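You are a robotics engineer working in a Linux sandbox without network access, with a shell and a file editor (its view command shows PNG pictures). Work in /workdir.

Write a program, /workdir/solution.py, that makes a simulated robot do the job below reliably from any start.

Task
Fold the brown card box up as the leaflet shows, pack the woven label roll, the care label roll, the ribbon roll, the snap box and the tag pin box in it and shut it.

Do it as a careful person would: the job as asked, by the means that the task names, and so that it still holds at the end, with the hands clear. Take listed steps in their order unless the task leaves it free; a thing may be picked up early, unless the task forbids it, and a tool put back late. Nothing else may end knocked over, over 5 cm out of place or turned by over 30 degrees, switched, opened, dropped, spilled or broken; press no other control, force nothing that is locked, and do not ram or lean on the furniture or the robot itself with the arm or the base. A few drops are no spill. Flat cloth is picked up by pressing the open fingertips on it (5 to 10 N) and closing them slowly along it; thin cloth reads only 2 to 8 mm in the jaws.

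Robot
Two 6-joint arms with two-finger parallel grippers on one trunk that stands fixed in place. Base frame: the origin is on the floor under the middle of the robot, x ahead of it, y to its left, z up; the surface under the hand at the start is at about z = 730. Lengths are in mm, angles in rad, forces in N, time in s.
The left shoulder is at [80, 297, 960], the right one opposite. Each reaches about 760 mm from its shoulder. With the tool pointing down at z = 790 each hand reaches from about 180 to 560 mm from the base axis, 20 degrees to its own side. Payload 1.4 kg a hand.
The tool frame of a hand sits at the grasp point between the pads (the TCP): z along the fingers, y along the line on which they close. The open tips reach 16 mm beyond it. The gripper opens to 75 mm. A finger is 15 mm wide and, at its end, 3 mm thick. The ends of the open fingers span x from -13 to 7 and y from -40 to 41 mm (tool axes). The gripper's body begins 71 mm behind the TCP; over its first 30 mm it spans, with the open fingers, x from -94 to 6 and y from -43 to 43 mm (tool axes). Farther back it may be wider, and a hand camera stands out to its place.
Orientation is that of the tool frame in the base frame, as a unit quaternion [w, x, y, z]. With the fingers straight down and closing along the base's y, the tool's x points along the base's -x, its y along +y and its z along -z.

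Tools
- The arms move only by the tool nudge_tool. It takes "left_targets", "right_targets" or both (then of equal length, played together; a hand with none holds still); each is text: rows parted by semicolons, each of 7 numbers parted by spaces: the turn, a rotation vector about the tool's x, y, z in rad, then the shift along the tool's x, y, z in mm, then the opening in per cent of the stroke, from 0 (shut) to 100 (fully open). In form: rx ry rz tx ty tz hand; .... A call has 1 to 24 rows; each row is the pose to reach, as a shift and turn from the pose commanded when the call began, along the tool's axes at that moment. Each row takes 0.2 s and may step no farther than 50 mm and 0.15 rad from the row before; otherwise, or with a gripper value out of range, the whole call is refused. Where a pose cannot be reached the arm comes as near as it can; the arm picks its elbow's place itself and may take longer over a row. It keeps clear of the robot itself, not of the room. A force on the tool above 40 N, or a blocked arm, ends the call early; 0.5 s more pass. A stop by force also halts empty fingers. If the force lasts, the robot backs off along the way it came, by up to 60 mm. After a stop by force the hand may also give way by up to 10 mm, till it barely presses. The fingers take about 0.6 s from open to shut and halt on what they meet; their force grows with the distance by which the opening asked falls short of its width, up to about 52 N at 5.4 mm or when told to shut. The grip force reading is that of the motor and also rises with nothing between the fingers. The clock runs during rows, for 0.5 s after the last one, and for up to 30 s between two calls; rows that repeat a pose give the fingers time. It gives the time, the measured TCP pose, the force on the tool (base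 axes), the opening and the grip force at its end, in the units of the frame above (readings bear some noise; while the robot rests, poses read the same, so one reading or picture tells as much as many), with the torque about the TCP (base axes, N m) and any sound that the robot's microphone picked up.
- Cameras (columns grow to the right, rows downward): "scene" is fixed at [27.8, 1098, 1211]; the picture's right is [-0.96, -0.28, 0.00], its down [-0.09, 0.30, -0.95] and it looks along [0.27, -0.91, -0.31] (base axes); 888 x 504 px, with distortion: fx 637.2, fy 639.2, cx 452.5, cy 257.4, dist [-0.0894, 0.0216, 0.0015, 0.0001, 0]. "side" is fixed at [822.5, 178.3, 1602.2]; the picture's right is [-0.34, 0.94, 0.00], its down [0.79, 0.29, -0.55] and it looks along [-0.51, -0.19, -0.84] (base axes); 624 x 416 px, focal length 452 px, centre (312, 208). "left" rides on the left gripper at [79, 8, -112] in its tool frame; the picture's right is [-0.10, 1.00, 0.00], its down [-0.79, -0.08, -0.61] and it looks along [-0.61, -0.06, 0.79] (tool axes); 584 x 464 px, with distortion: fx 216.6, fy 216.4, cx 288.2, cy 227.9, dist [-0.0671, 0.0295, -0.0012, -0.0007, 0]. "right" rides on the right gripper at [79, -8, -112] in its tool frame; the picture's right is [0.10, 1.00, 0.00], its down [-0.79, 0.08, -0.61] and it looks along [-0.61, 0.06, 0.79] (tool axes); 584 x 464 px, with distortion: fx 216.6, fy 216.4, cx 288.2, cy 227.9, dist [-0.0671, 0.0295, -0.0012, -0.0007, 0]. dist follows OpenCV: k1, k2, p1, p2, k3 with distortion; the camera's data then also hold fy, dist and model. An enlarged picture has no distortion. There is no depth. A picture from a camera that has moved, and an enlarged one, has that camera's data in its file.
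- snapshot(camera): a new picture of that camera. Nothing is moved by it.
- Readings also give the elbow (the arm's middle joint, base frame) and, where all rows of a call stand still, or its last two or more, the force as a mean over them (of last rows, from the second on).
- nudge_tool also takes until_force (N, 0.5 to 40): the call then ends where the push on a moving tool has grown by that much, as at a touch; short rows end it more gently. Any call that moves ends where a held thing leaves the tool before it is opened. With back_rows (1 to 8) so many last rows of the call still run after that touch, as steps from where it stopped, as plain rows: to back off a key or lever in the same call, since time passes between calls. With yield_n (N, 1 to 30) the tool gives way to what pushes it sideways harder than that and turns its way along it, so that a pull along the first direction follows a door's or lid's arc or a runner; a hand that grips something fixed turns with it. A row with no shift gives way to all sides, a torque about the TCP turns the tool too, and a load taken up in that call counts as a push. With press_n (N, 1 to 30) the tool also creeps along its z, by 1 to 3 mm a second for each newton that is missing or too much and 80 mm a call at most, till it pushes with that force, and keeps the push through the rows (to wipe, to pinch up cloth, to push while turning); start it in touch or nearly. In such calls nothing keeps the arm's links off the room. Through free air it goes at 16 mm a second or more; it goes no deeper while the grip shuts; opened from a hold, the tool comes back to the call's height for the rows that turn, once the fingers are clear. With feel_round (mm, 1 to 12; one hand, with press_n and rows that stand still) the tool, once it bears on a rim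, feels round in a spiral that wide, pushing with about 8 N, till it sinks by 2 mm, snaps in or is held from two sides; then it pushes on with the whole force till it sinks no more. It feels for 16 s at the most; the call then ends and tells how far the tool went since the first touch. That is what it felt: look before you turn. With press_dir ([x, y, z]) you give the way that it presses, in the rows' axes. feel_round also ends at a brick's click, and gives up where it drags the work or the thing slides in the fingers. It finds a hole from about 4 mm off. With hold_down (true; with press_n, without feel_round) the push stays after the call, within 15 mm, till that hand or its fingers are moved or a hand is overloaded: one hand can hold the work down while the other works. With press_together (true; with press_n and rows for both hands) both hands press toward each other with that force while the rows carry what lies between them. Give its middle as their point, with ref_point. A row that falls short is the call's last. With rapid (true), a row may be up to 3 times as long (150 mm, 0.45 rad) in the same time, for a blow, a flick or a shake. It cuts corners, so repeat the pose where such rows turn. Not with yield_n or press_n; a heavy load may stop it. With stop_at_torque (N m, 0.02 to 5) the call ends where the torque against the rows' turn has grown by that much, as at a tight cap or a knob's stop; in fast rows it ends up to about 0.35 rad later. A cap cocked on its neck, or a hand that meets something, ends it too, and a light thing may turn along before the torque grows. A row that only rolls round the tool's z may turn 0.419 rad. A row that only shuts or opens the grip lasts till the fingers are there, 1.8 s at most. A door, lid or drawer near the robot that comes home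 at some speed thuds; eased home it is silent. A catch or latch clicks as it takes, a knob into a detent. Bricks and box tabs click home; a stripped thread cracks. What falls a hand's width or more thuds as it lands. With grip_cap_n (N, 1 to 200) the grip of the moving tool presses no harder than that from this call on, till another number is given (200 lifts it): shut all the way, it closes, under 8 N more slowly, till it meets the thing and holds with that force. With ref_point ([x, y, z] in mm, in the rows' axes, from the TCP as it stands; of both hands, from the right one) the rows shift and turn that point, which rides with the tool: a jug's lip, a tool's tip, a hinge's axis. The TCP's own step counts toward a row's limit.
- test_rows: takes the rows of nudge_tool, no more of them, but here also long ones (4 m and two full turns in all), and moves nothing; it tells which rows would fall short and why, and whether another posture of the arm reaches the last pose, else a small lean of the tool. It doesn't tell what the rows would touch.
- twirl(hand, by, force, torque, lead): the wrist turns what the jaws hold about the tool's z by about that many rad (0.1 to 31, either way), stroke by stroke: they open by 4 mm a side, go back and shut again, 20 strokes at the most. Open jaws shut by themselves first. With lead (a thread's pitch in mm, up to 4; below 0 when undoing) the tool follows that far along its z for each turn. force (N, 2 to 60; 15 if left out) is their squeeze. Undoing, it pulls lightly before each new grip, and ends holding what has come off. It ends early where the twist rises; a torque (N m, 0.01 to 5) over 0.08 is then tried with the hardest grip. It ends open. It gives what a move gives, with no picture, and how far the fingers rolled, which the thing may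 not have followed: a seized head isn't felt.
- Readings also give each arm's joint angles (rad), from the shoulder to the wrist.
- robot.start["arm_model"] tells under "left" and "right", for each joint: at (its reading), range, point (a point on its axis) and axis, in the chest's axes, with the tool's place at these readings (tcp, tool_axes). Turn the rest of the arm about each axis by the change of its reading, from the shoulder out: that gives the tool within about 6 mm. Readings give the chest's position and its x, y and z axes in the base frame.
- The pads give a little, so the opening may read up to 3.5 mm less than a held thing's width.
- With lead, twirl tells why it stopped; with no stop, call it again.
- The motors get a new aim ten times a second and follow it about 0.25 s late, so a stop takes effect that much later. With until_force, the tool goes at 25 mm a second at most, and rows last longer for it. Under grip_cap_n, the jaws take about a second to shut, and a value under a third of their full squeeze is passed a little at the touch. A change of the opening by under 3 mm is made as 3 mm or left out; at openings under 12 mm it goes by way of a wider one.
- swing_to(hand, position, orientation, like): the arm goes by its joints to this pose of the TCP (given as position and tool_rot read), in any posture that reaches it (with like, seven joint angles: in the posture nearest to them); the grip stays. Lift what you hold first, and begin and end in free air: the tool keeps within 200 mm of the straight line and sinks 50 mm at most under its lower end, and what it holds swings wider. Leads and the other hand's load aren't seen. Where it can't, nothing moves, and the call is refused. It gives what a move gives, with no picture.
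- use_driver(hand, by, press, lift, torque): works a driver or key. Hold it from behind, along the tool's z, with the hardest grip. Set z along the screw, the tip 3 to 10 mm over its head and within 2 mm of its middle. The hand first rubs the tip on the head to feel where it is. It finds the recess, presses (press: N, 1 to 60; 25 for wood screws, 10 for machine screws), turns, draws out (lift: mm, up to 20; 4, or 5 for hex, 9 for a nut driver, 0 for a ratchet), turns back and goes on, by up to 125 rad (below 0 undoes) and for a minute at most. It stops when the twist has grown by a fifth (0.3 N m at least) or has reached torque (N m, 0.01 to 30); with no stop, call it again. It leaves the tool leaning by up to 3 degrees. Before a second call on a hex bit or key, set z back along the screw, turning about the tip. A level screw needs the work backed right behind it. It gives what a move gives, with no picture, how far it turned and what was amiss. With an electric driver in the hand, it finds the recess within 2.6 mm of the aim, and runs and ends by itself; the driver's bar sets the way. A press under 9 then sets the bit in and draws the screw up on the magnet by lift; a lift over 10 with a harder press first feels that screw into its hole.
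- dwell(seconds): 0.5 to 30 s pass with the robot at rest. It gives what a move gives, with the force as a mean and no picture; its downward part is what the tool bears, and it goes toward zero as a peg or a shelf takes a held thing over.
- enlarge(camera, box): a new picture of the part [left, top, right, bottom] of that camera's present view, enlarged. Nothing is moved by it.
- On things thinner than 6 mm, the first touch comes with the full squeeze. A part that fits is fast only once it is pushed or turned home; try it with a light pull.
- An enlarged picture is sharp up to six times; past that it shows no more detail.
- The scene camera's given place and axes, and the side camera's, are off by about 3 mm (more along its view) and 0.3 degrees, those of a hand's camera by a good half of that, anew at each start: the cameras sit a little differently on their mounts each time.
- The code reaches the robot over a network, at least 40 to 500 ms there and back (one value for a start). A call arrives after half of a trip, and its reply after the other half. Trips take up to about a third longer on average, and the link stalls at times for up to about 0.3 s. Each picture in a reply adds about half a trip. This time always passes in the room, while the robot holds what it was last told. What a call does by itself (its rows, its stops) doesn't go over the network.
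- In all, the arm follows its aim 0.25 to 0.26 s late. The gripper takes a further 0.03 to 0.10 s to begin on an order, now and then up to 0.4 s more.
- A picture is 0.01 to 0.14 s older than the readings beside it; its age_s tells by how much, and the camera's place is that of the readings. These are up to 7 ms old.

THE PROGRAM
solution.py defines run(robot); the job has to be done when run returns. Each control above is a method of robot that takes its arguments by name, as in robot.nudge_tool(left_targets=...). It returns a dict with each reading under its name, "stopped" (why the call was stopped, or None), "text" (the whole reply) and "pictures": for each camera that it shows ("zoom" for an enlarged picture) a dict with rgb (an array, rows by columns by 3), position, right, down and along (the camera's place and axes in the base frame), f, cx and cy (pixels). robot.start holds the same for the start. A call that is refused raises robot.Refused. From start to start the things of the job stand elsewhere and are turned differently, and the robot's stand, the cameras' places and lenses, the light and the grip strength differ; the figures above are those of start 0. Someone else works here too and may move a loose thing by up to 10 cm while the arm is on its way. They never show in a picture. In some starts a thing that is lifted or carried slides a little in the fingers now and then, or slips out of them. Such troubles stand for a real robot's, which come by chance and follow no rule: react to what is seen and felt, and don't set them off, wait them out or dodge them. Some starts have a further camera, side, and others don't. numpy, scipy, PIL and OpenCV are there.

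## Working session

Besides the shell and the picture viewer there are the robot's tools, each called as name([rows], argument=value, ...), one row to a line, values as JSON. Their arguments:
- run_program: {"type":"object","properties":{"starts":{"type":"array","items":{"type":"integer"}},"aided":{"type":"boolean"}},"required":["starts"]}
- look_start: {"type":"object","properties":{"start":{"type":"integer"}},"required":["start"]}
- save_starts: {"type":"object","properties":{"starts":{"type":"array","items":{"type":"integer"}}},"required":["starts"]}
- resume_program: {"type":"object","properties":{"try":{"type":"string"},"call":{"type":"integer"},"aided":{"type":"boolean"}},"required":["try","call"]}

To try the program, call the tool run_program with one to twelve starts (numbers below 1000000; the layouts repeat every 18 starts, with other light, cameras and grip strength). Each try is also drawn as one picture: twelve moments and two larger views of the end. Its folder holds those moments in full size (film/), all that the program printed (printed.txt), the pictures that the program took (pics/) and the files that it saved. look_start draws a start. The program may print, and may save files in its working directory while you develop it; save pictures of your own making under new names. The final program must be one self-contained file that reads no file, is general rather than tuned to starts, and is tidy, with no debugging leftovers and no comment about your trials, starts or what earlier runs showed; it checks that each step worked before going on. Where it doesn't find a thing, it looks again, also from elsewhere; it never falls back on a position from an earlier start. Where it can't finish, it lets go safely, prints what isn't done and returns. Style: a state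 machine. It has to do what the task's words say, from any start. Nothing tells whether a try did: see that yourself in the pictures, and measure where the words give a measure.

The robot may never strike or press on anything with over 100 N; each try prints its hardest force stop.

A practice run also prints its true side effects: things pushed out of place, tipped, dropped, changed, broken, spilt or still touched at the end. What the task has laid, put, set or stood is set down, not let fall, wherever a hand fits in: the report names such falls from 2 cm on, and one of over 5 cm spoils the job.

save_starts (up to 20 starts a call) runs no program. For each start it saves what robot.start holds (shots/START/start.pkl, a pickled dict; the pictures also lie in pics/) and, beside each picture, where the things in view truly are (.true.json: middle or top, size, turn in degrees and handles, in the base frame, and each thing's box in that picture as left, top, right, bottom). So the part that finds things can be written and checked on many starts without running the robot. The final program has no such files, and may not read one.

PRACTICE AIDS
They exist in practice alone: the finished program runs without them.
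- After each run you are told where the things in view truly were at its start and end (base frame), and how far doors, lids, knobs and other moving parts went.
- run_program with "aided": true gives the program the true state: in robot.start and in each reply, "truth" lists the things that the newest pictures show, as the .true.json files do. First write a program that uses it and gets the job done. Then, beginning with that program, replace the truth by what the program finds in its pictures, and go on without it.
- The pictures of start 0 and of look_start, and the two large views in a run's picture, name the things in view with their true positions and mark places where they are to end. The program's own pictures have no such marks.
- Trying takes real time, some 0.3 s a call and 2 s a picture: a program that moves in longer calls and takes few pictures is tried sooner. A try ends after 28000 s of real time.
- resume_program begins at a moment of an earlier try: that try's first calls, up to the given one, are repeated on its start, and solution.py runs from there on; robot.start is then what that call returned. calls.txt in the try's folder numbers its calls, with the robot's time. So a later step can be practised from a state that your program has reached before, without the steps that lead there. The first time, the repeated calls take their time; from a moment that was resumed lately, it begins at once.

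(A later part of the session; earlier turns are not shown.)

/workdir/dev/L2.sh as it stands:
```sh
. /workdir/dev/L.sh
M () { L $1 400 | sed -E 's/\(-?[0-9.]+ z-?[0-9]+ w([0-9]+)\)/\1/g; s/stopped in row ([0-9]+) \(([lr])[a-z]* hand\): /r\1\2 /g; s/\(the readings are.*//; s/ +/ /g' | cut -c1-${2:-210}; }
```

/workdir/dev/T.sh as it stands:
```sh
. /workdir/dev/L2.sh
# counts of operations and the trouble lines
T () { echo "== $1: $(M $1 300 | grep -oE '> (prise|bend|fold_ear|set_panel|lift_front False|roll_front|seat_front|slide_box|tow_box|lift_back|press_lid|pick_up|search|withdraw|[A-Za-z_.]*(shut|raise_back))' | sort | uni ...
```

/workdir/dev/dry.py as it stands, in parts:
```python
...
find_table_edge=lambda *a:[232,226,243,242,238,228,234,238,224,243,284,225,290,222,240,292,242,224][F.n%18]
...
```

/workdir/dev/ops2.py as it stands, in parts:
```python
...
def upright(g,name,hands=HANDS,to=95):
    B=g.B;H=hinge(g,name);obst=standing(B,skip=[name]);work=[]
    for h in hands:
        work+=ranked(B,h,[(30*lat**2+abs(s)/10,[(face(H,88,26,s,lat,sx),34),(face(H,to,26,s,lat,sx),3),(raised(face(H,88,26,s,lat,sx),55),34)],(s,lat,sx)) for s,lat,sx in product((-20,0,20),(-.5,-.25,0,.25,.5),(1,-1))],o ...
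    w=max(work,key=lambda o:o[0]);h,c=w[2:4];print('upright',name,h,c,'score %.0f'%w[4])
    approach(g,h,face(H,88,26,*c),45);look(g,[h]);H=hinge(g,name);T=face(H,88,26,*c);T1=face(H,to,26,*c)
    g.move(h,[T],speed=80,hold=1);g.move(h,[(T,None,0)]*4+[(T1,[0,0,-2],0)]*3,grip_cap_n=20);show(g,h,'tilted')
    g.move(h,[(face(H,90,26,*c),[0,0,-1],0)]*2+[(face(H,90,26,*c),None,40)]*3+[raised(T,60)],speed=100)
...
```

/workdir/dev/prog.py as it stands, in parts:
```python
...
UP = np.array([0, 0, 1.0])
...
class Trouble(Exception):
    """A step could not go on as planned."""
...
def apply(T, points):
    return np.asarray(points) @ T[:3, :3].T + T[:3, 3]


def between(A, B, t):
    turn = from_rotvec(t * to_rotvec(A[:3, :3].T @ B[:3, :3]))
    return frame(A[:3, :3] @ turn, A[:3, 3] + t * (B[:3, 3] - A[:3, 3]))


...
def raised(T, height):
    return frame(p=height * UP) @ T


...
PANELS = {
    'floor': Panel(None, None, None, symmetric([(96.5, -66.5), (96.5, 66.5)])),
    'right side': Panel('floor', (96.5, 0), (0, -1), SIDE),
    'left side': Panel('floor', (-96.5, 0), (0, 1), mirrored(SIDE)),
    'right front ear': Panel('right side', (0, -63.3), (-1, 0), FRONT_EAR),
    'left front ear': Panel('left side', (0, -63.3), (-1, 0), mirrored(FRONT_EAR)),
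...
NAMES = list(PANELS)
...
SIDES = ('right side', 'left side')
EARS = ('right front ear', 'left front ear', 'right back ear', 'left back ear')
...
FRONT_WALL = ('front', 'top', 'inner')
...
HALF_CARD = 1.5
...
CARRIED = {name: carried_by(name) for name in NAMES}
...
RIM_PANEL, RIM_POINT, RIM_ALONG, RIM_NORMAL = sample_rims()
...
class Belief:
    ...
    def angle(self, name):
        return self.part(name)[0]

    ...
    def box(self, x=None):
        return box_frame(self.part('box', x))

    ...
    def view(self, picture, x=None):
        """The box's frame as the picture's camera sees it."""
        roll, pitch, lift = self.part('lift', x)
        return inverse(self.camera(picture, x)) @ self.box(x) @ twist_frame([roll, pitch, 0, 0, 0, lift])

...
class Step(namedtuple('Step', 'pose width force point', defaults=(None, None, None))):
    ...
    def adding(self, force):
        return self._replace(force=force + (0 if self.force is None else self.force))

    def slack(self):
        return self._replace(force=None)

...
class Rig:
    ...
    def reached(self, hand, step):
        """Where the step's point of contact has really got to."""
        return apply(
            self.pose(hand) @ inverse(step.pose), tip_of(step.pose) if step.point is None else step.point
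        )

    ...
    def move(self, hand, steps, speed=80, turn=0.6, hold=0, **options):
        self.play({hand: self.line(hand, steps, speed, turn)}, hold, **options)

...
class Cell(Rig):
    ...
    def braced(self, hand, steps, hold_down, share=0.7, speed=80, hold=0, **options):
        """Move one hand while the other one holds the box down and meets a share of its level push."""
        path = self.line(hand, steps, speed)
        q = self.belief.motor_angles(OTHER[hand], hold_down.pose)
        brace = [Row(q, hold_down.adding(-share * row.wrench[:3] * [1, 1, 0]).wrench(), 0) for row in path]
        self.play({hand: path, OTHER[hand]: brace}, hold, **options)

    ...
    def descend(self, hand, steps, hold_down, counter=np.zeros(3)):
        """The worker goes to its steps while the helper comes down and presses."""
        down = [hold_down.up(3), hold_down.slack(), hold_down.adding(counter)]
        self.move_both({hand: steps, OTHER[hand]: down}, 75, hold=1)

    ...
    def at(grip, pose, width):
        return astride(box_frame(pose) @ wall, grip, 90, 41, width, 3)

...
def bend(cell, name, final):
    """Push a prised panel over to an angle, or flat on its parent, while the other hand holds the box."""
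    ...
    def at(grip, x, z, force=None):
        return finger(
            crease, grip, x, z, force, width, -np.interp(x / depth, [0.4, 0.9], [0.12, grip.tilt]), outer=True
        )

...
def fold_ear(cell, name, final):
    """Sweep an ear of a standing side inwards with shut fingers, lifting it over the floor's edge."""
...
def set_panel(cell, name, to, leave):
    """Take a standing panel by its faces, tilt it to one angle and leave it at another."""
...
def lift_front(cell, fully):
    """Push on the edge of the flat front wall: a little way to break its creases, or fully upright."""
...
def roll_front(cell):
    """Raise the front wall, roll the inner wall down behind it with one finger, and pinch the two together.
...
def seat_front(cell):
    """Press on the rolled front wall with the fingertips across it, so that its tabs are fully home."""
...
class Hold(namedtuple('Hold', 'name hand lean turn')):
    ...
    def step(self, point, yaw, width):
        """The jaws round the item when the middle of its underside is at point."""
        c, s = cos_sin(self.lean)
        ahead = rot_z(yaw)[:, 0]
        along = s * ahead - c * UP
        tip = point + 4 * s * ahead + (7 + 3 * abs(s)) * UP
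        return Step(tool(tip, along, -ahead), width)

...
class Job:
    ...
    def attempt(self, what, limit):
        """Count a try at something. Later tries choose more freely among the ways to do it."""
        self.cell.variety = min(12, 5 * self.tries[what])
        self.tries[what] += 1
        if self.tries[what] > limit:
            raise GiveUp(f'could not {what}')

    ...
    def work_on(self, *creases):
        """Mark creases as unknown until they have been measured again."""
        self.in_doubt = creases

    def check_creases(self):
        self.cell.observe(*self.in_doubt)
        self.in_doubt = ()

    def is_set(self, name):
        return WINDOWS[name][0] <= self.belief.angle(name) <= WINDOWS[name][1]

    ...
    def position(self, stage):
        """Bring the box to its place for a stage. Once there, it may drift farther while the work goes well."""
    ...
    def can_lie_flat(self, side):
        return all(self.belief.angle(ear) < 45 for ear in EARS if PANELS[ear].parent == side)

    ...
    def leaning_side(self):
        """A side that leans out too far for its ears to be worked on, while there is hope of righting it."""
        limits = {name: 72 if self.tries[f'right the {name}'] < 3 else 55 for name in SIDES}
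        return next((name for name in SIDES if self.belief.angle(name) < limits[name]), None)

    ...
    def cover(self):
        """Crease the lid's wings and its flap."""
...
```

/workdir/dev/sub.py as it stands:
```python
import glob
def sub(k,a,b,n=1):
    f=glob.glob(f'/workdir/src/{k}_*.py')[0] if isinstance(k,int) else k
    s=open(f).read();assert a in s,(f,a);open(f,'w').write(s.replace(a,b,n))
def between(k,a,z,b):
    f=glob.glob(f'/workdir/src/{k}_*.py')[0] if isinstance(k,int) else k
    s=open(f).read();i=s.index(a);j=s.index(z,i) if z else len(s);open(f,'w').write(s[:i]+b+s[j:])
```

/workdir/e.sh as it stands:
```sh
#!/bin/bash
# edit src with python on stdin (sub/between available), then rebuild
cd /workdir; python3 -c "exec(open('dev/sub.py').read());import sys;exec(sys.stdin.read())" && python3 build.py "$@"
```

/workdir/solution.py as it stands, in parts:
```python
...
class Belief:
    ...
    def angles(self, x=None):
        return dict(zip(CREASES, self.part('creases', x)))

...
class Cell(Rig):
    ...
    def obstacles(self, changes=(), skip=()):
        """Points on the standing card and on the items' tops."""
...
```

```bash
cd /workdir && ./e.sh dev calls=1200 <<'EOF'
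sub(3,'''def find_table_edge(belief,picture):
    """The x of the table's near edge: the farthest long line across the view. None if there is none."""''','''def find_table_edge(belief,picture,limit):
    """The x of the table's near edge: the farthest long line across the view up to a limit, or None."""''')
sub(3,'''lines=np.flatnonzero(share>0.65)
    return corner[0]+step*(lines[-1]-2) if len(lines) else None''','''lines=corner[0]+step*(np.flatnonzero(share>0.65)-2)
    return max(lines[lines<=limit],default=None)''')
sub(8,'''        edges=[edge for picture in pictures if(edge:=find_table_edge(belief,picture))]
        if not edges: raise Trouble("the table's edge was not seen")
        cell.near_edge=np.median(edges);blank=apply(belief.box(),RIM_POINT)
''','''        blank=apply(belief.box(),RIM_POINT);limit=blank[:,0].min()+OVERHANG
        edges=[edge for picture in pictures if(edge:=find_table_edge(belief,picture,limit))]
        if not edges and limit>240: raise Trouble("the table's edge was not seen")
        cell.near_edge=np.median(edges or[limit])
''')
sub(8,'''class Job:''','''"# No more than a corner of the blank juts out over the table's edge."
OVERHANG=75
class Job:''')
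between(8,"    def leaning_side(self):","    def cover(self):",'''    def right_a_side(self,tolerance,tries):
        """Stand up a side that leans too far, unless that was tried often enough. Returns whether it did."""
        for name in SIDES:
            what=f'right the {name} to within {tolerance} degrees';angle=self.belief.angle(name)
            if abs(angle-90.5)>tolerance and self.tries[what]<tries:
                self.attempt(what,tries);self.work_on(name)
                if angle<58: bend(self.cell,name,97)
                else: set_panel(self.cell,name,95,90)
                self.check_creases()
                return True
        return False
    def ears(self):
        """Turn the four ears in, and leave the sides upright."""
        if any(self.belief.angle(name)<65 and self.can_lie_flat(name) for name in SIDES): return self.sides
        if self.right_a_side(26,4): return self.ears
        for name in EARS[::-1]:
            if not self.is_set(name) and(self.tries[f'fold the {name}']<4 or self.belief.angle(name)<65):
                self.attempt(f'fold the {name}',8);self.position('walls');self.work_on(*(NAMES[i] for i in CARRIED[PANELS[name].parent]))
                fold_ear(self.cell,name,158 if 'front' in name else 161);self.check_creases()
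                return self.ears
        return self.ears if self.right_a_side(5.5,1) else self.front
    def front(self):
        """Raise the front wall, and roll it over the ears until its tabs click."""
        cell,belief=self.cell,self.belief
        if belief.angle('front')<=80 and self.right_a_side(10,3): return self.front
        self.attempt('lock the front wall',14);self.position('front');self.work_on(*FRONT_WALL)
        if belief.angle('front')<7: lift_front(cell,False)
        if belief.angle('front')<28: lift_front(cell,True)
        elif belief.angle('front')<=80 or not cell.clicks:
            roll_front(cell)
            if not cell.clicks: self.work_on(*FRONT_WALL,*SIDES)
        self.check_creases()
        if belief.angle('front')<=80: return self.front
        self.work_on('front');seat_front(cell);self.check_creases();self.tries['seat the front wall']+=1
        is_locked=belief.angle('front')>80 and(cell.clicks or self.tries['seat the front wall']>2)
        return self.cover if is_locked else self.front
''')
sub(8,"if self.leaning_side(): raise","if min(map(self.belief.angle,SIDES))<75: raise")
sub(6,'''    cell.descend(hand,[at(grip,span+9,8),at(grip,span+9,0,(0,-2))],hold_down)
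    cell.braced(hand,[at(grip,span,0,(-5,-2))],hold_down,0.8,30,hold=1)
''','''    cell.descend(hand,[at(grip,span+9,8)],hold_down);crease=raised(crease,cell.touch_down(hand,at(grip,span+9,-HALF_CARD)))
    cell.braced(hand,[at(grip,span,-HALF_CARD,(-5,-2.5))],hold_down,0.8,30,hold=1)
''')
sub(6,'''        touch=at(grip,outside,low,(0,-5));cell.move(hand,[touch.slack(),touch._replace(force=touch.force/2),touch],20,hold=1)
        crease=raised(crease,np.clip(cell.reached(hand,touch)[2]-touch.point[2]+0.5,-6,6))
''','''        crease=raised(crease,cell.touch_down(hand,at(grip,outside,low)))
''')
sub(5,'''    def let_go(self''','''    def touch_down(self,hand,step):
        """Set a fingertip gently on the table. Returns how much higher than expected it came to rest."""
        self.move(hand,[step,step.adding(-2.5*UP),step.adding(-5*UP)],20,hold=1)
        return np.clip(self.reached(hand,step)[2]-step.point[2]+0.5,-6,6)
    def let_go(self''')
EOF
sed -i 's/^find_table_edge=.*/find_table_edge=lambda *a:min(a[2],[232,226,243,242,238,228,234,238,224,243,284,225,290,222,240,292,242,224][F.n%18])/' dev/dry.py; cd dev; python3 dry.py 6 13 2>&1 | grep -E "==|GIVE|Error|^[a-z]+: "; . T.sh; for s in 38 39; do M ../runs/126_start$s 200 | grep -E "fold_ear|set_panel|flap" | sed -E 's/LOOK@[0-9]+ [01][.0-9]* \([01][.0-9]*\) ?//g'; done
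```

```text
3507 lines; long: [1094, 1222, 2757, 3059]
== 6: calls 494 rows 3182 pics 129 cpu 41 edge 182
== 13: calls 493 rows 3189 pics 129 cpu 40 edge 183
[123]> fold_ear left back ear 161 R s25 (R,0.4,21.7) L s25 gap43 371,49,-171 ls=68/68 lfe=-9/-10 lbe=87/86
[138]> set_panel left side 95 L s25 (0,0.5,-1,0) 375,41,-172 ls=84/83
[148]> fold_ear right back ear 161 R s25 (R,0.4,24.8) L s25 gap49 374,41,-172 rs=76 rfe=-13/-14 rbe=89/89
[163]> fold_ear left front ear 158 L s25 (R,0.4,15) R s25 gap100 375,40,-172 ls=68 lfe=75/76 lbe=86/86
[178]> set_panel left side 95 L s25 (0,0.5,-1,0) 374,39,-173 ls=84
[188]> fold_ear left front ear 158 L s25 (R,0.8,12.2) R s25 gap37 375,38,-173 ls=69/68 lfe=79/80 lbe=86/85
[203]> set_panel left side 95 L s24 (0,0.5,-1,0) 379,35,-174 ls=84
[213]> fold_ear left front ear 158 L s25 (R,0.8,12.2) R s25 gap83 378,34,-174 ls=69/69 lfe=79/80 lbe=85/85
[228]> fold_ear left back ear 161 R s25 (R,0.8,12.2) L s25 gap32 379,35,-174 ls=68/68 lfe=79/80 lbe=86/86
[243]> fold_ear left front ear 158 L s25 (R,0.8,12) R s25 gap70 379,33,-174 ls=71/70 lfe=82/83 lbe=84/86
[258]> fold_ear left back ear 161 R s25 (R,0.4,14.7) L s25 gap40 379,35,-174 ls=70/70 lfe=82/83 lbe=89/90
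[273]> fold_ear right front ear 158 L s25 (R,0,24.6) R s25 gap90 379,34,-174 rs=77 rfe=89/90 rbe=89/89
[288]> set_panel right side 95 L s24 (0,0,1,0) 379,35,-174 rs=85
[491]> prise flap R s24 (0,0,-1,0) 75 75 56 56 55 SHORT@502 0 75 23 0 0 = True
[506]> bend flap 125 R s25 (55,-0.15,-1,0.2) L s25 gap34 LOOK@510 0.991 (0.291,0.991) [0.1 2 1 ]
> withdraw 388,105,-184 flap=7/5
[517]> prise flap R s25 (-55,0,-1,0) 75 74 61 59 58 SHORT@528 0 74 38 0 0 = True
[532]> bend flap 125 R s23 (55,-0.15,-1,0.2) L s25 gap35 378,126,-178 flap=36/39
> bend flap 125 R s25 (55,-0.15,-1,0.12) L s25 gap31 380,93,-183 flap=56/59
> set_down None way n13 zmax61 s22 to [417 55 733] tpb [-38 -27] 381,26,-177 tpb [-35 -30] [774] 381,25,-176 back=42 lid=0/0 flap=57/59
> lid True R s25 (0,0,-1,0) L s17 (0,0,-1,0) gap65 [799] 382,23,-177 back=87/88 lid=94/95 flap=94/83 381,25,-177 rs=91 ls=89 flap=94/83
[139]> fold_ear left back ear 161 R s25 (R,0.4,22.1) L s25 gap33 378,46,187 ls=71/71 lfe=-11/-11 lbe=86/86
[154]> set_panel left side 95 L s23 (0,0.5,-1,0) 379,37,186 ls=84/84
[164]> fold_ear right back ear 161 R s25 (R,0,26.6) L s25 gap56 383,39,186 rs=83 rfe=-40/-40 rbe=95/96
[179]> fold_ear left front ear 158 L s25 (R,0.4,20.4) R s25 gap45 383,39,186 ls=69/69 lfe=79/80 lbe=85/85
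[194]> set_panel left side 95 L s22 (25,0.5,-1,0) 386,32,185 ls=85/85
> fold_ear left back ear 161 R s25 (R,0.8,13.3) L s20 gap37 376,42,185 ls=71/71 lfe=79/80 lbe=86/86
[230]> set_panel left side 95 L s20 (0,0.5,-1,0) 375,32,184 ls=84/85
[241]> fold_ear left front ear 158 L s25 (R,0.8,12.3) R s25 gap64 375,31,184 ls=70/70 lfe=80/80 lbe=85/85
[256]> fold_ear left back ear 161 R s25 (R,0.4,12.9) L s25 gap34 375,31,184 ls=72/71 lfe=79/80 lbe=93/93
[271]> fold_ear left front ear 158 L s25 (R,0.8,12.1) R s25 gap40 376,31,184 ls=70/70 lfe=81/82 lbe=92/93
[286]> fold_ear right front ear 158 L s5 (R,0.4,20.5) R s25 gap44 376,32,184 rs=81 rfe=90/88 rbe=95/96
[302]> set_panel right side 95 R s25 (0,0,-1,0) 381,30,184 rs=90
[468]> prise flap R s25 (0,0,-1,0) 75 74 70 62 60 75 57 57 56 = True
[483]> bend flap 125 R s25 (55,-0.15,-1,0.2) L s25 gap26 377,101,180 flap=13/7
[496]> prise flap R s25 (-25,0,-1,0) 74 74 63 57 55 SHORT@507 0 75 37 14 0 = True
[511]> bend flap 125 R s25 (55,0,-1,0.2) L s9 gap35 LOOK@515 1 (0.354,1) [0.5 -0.3 -0 ]
> withdraw 377,115,180 flap=13/11
> prise flap R s25 (0,0,-1,0) 75 74 60 55 53 75 55 54 50 = True
[550]> bend flap 125 R s25 (55,0,-1,0.2) L s14 gap28 379,85,177 flap=59/61
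> set_down None way n16 zmax90 s14 to [415 55 733] LOOK@738 0.691 (0.691,0.691,0.691) [2.8 0.6 0.1] tpb [-38 -27] 379,26,183 [747] 379,26,183 back=41 lid=2/0 flap=57/61
> lid True R s25 (0,0,-1,0) L s12 (0,0,-1,0) gap61 [772] 382,28,183 rbe=95/90 back=86/87 lid=96/96 flap=92/84 382,29,183 rs=90 ls=90 rbe=95/90 flap=92/84
```

```bash
cd /workdir && python3 build.py final; awk 'length>100{print FILENAME":"NR": "length}' solution.py | head; cat build.py | head -70; for n in 1094 1222 2757 3059; do sed -n "${n}p" solution.py; done
```

```text
3369 lines; long: [1094, 1222, 2757, 3059]
solution.py:36: 110
solution.py:38: 110
solution.py:134: 104
solution.py:137: 103
solution.py:140: 110
solution.py:142: 110
solution.py:167: 110
solution.py:227: 105
solution.py:231: 110
solution.py:233: 110
"""python3 build.py [dev key=value ...]: join src/*.py into solution.py (tidy; with dev, hooks are appended)."""
import ast,glob,re,sys,io,tokenize,textwrap
W=110
class Fix(ast._Unparser):
    def visit_BinOp(s,n):
        if isinstance(n.op,ast.Pow) and isinstance(n.right,ast.Constant):
            with s.require_parens(ast._Precedence.POWER,n):
                s.set_precedence(ast._Precedence.POWER.next(),n.left);s.traverse(n.left);s.write('**');s.traverse(n.right)
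        else: super().visit_BinOp(n)
    def visit_Return(s,n):
        s.fill('return')
        if n.value:
            s.write(' ')
            if isinstance(n.value,ast.Tuple) and len(n.value.elts)>1: s.items_view(s.traverse,n.value.elts)
            else: s.traverse(n.value)
    def visit_Assign(s,n):
        if isinstance(n.value,ast.Tuple) and isinstance(n.targets[0],ast.Tuple):
            s.fill();s.items_view(s.traverse,n.targets[0].elts);s.write(' = ');s.items_view(s.traverse,n.value.elts)
        else: super().visit_Assign(n)
    def visit_Call(s,n):
        if len(n.args)==1 and not n.keywords and isinstance(n.args[0],ast.GeneratorExp):
            s.set_precedence(ast._Precedence.ATOM,n.func);s.traverse(n.func);s.traverse(n.args[0])
        else: super().visit_Call(n)
def toks(t):
    d=0;out=[]
    try:
        for k in tokenize.generate_tokens(io.StringIO(t).readline):
            if k.type==tokenize.OP and k.string in ')]}': d-=1
            out.append((k,d))
            if k.type==tokenize.OP and k.string in '([{': d+=1
    except tokenize.TokenError: pass
    return out
def pieces(t):
    T=toks(t);top=[k for k,d in T if d==0]
    if any(k.string=='for' for k in top):
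        f=[k.start[1] for k in top if k.string=='for'][0];c=[k.start[1] for k in top if k.string in('for','if') and k.start[1]>=f];kind='for'
    elif any(k.string==',' and k.type==tokenize.OP for k in top): c=[k.end[1] for k in top if k.string==',' and k.type==tokenize.OP];kind=','
    else:
        kind='op';c=[]
        for ops in(('if','else'),('or',),('and',),('+','-'),('&','|'),('*','@','/')):
            c=[k.start[1] for k in top if k.string in ops and t[k.start[1]-1:k.start[1]]==' ' and t[k.end[1]:k.end[1]+1]==' ']
            if c: break
    return [t[a:b].strip() for a,b in zip([0]+c,c+[len(t)]) if t[a:b].strip()],kind
def inner(t,ind):
    if len(ind+t)<=W: return [ind+t]
    P,kind=pieces(t)
    if len(P)==1: return wrapline(t,ind,True)
    if kind==',' and max(map(len,P))<24: 
        out=[ind+P[0]]
        for p in P[1:]:
            if len(out[-1])+1+len(p)<=W: out[-1]+=' '+p
            else: out.append(ind+p)
        return out
    if kind==',' and not P[-1].endswith(',') and not P[-1].startswith('*'): P[-1]+=','
    return [l for p in P for l in([ind+p] if len(ind+p)<=W else inner(p,ind) if len(pieces(p.rstrip(','))[0])>1 and kind!=',' else wrapline(p,ind,True))]
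def wrapline(t,ind,nested=False):
    if len(ind+t)<=W: return [ind+t]
    T=toks(t);pairs=[];a=None
    for k,d in T:
        if d==0 and k.type==tokenize.OP and k.string in '([{': a=k.end[1]
        if d==0 and k.type==tokenize.OP and k.string in ')]}': pairs.append((a,k.start[1]))
    good=[p for p in pairs if len(ind)+p[0]<=W and len(ind)+len(t)-p[1]<=W and p[1]-p[0]>len(t)*.45]
    m=None if nested else re.match(r'(return |(?:el)?if |while |[\w.,\[\] ]+? [-+*&|]?= )(.*?)(:?)$',t)
    if not good and m: return [ind+m[1]+'(']+inner(m[2],ind+'    ')+[ind+')'+m[3]]
    good=good or [p for p in pairs if p[1]>p[0]]
    if not good: return [ind+t]
    a,b=max(good,key=lambda p:p[1]-p[0]);return [ind+t[:a]]+inner(t[a:b],ind+'    ')+[ind+t[b:]]
def tidy(src):
    out=[];doc=False;prev=''
    for line in Fix().visit(ast.parse(src)).split('\n'):
        """The pose to command so that the arm, with its friction, bears the row's load at the row's angles."""
    ] + [(-44, 0, z, 30) for z in (-100, -120, -140, -166, -185)] + [(88, 0, -122, 18)] + [(x, 0, -122, 8) for x in (0, 18, 36, 54, 70)],
    """Free places on the table outside a zone, as (place, cost). They should be handy among later obstacles."""
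        """Bring the box to its place for a stage. Once there, it may drift farther while the work goes well."""
```

```bash
cd /workdir && ./e.sh final <<'EOF'
sub(4,"The pose to command so that the arm, with its friction, bears the row's load at the row's angles.","The pose to command so that the soft arm bears the row's load at the row's angles.")
sub(5,"PALM_BALLS=np.array([(x,y,-70,20) for x in(-78,-55,-32,-8) for y in(-24,0,24)]+[(-44,0,z,30) for z in(-100,-120,-140,-166,-185)]+[(88,0,-122,18)]+[(x,0,-122,8) for x in(0,18,36,54,70)],float)",
"PALM_BALLS=np.array([*((x,y,-70,20) for x in(-78,-55,-32,-8) for y in(-24,0,24)),*((-44,0,z,30) for z in(-100,-120,-140,-166,-185)),(88,0,-122,18),*((x,0,-122,8) for x in(0,18,36,54,70))],float)")
sub(7,"Free places on the table outside a zone, as (place, cost). They should be handy among later obstacles.","Free places on the table outside a zone, as (place, cost); best if handy among later obstacles.")
sub(8,"Bring the box to its place for a stage. Once there, it may drift farther while the work goes well.","Bring the box to its place for a stage. Once there, it may drift while the work goes well.")
EOF
python3 build.py final; grep -nE "/workdir|open\(|pickle|TODO|debug" solution.py | head; python3 -m pyflakes solution.py 2>&1 | head; cp solution.py v/cand1.py; head -30 solution.py
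```

```text
3372 lines; long: []
3372 lines; long: []
python3.13: No module named pyflakes
"""Fold the brown card box, pack the three rolls and the two small boxes in it, and shut it.

Lengths are in mm, forces in N, arm angles in rad and crease angles in degrees (0 is flat).
The arms are soft, so a push is made by commanding the joints past the pose by load over stiffness.
Folded card springs back to about 0.6 of its fold, so a crease that has to stand is overfolded.
"""

import re
from collections import Counter, namedtuple
from contextlib import suppress
from functools import cached_property
from itertools import product

import cv2
import numpy as np
from scipy.spatial import KDTree
from scipy.spatial.distance import cdist
from scipy.spatial.transform import Rotation

HANDS = ('left', 'right')
OTHER = {'left': 'right', 'right': 'left'}
MIRROR = {'left': -1.0, 'right': 1.0}
TABLE = 730.0
UP = np.array([0, 0, 1.0])
OPEN = 75.0


class Trouble(Exception):
    """A step could not go on as planned."""
```

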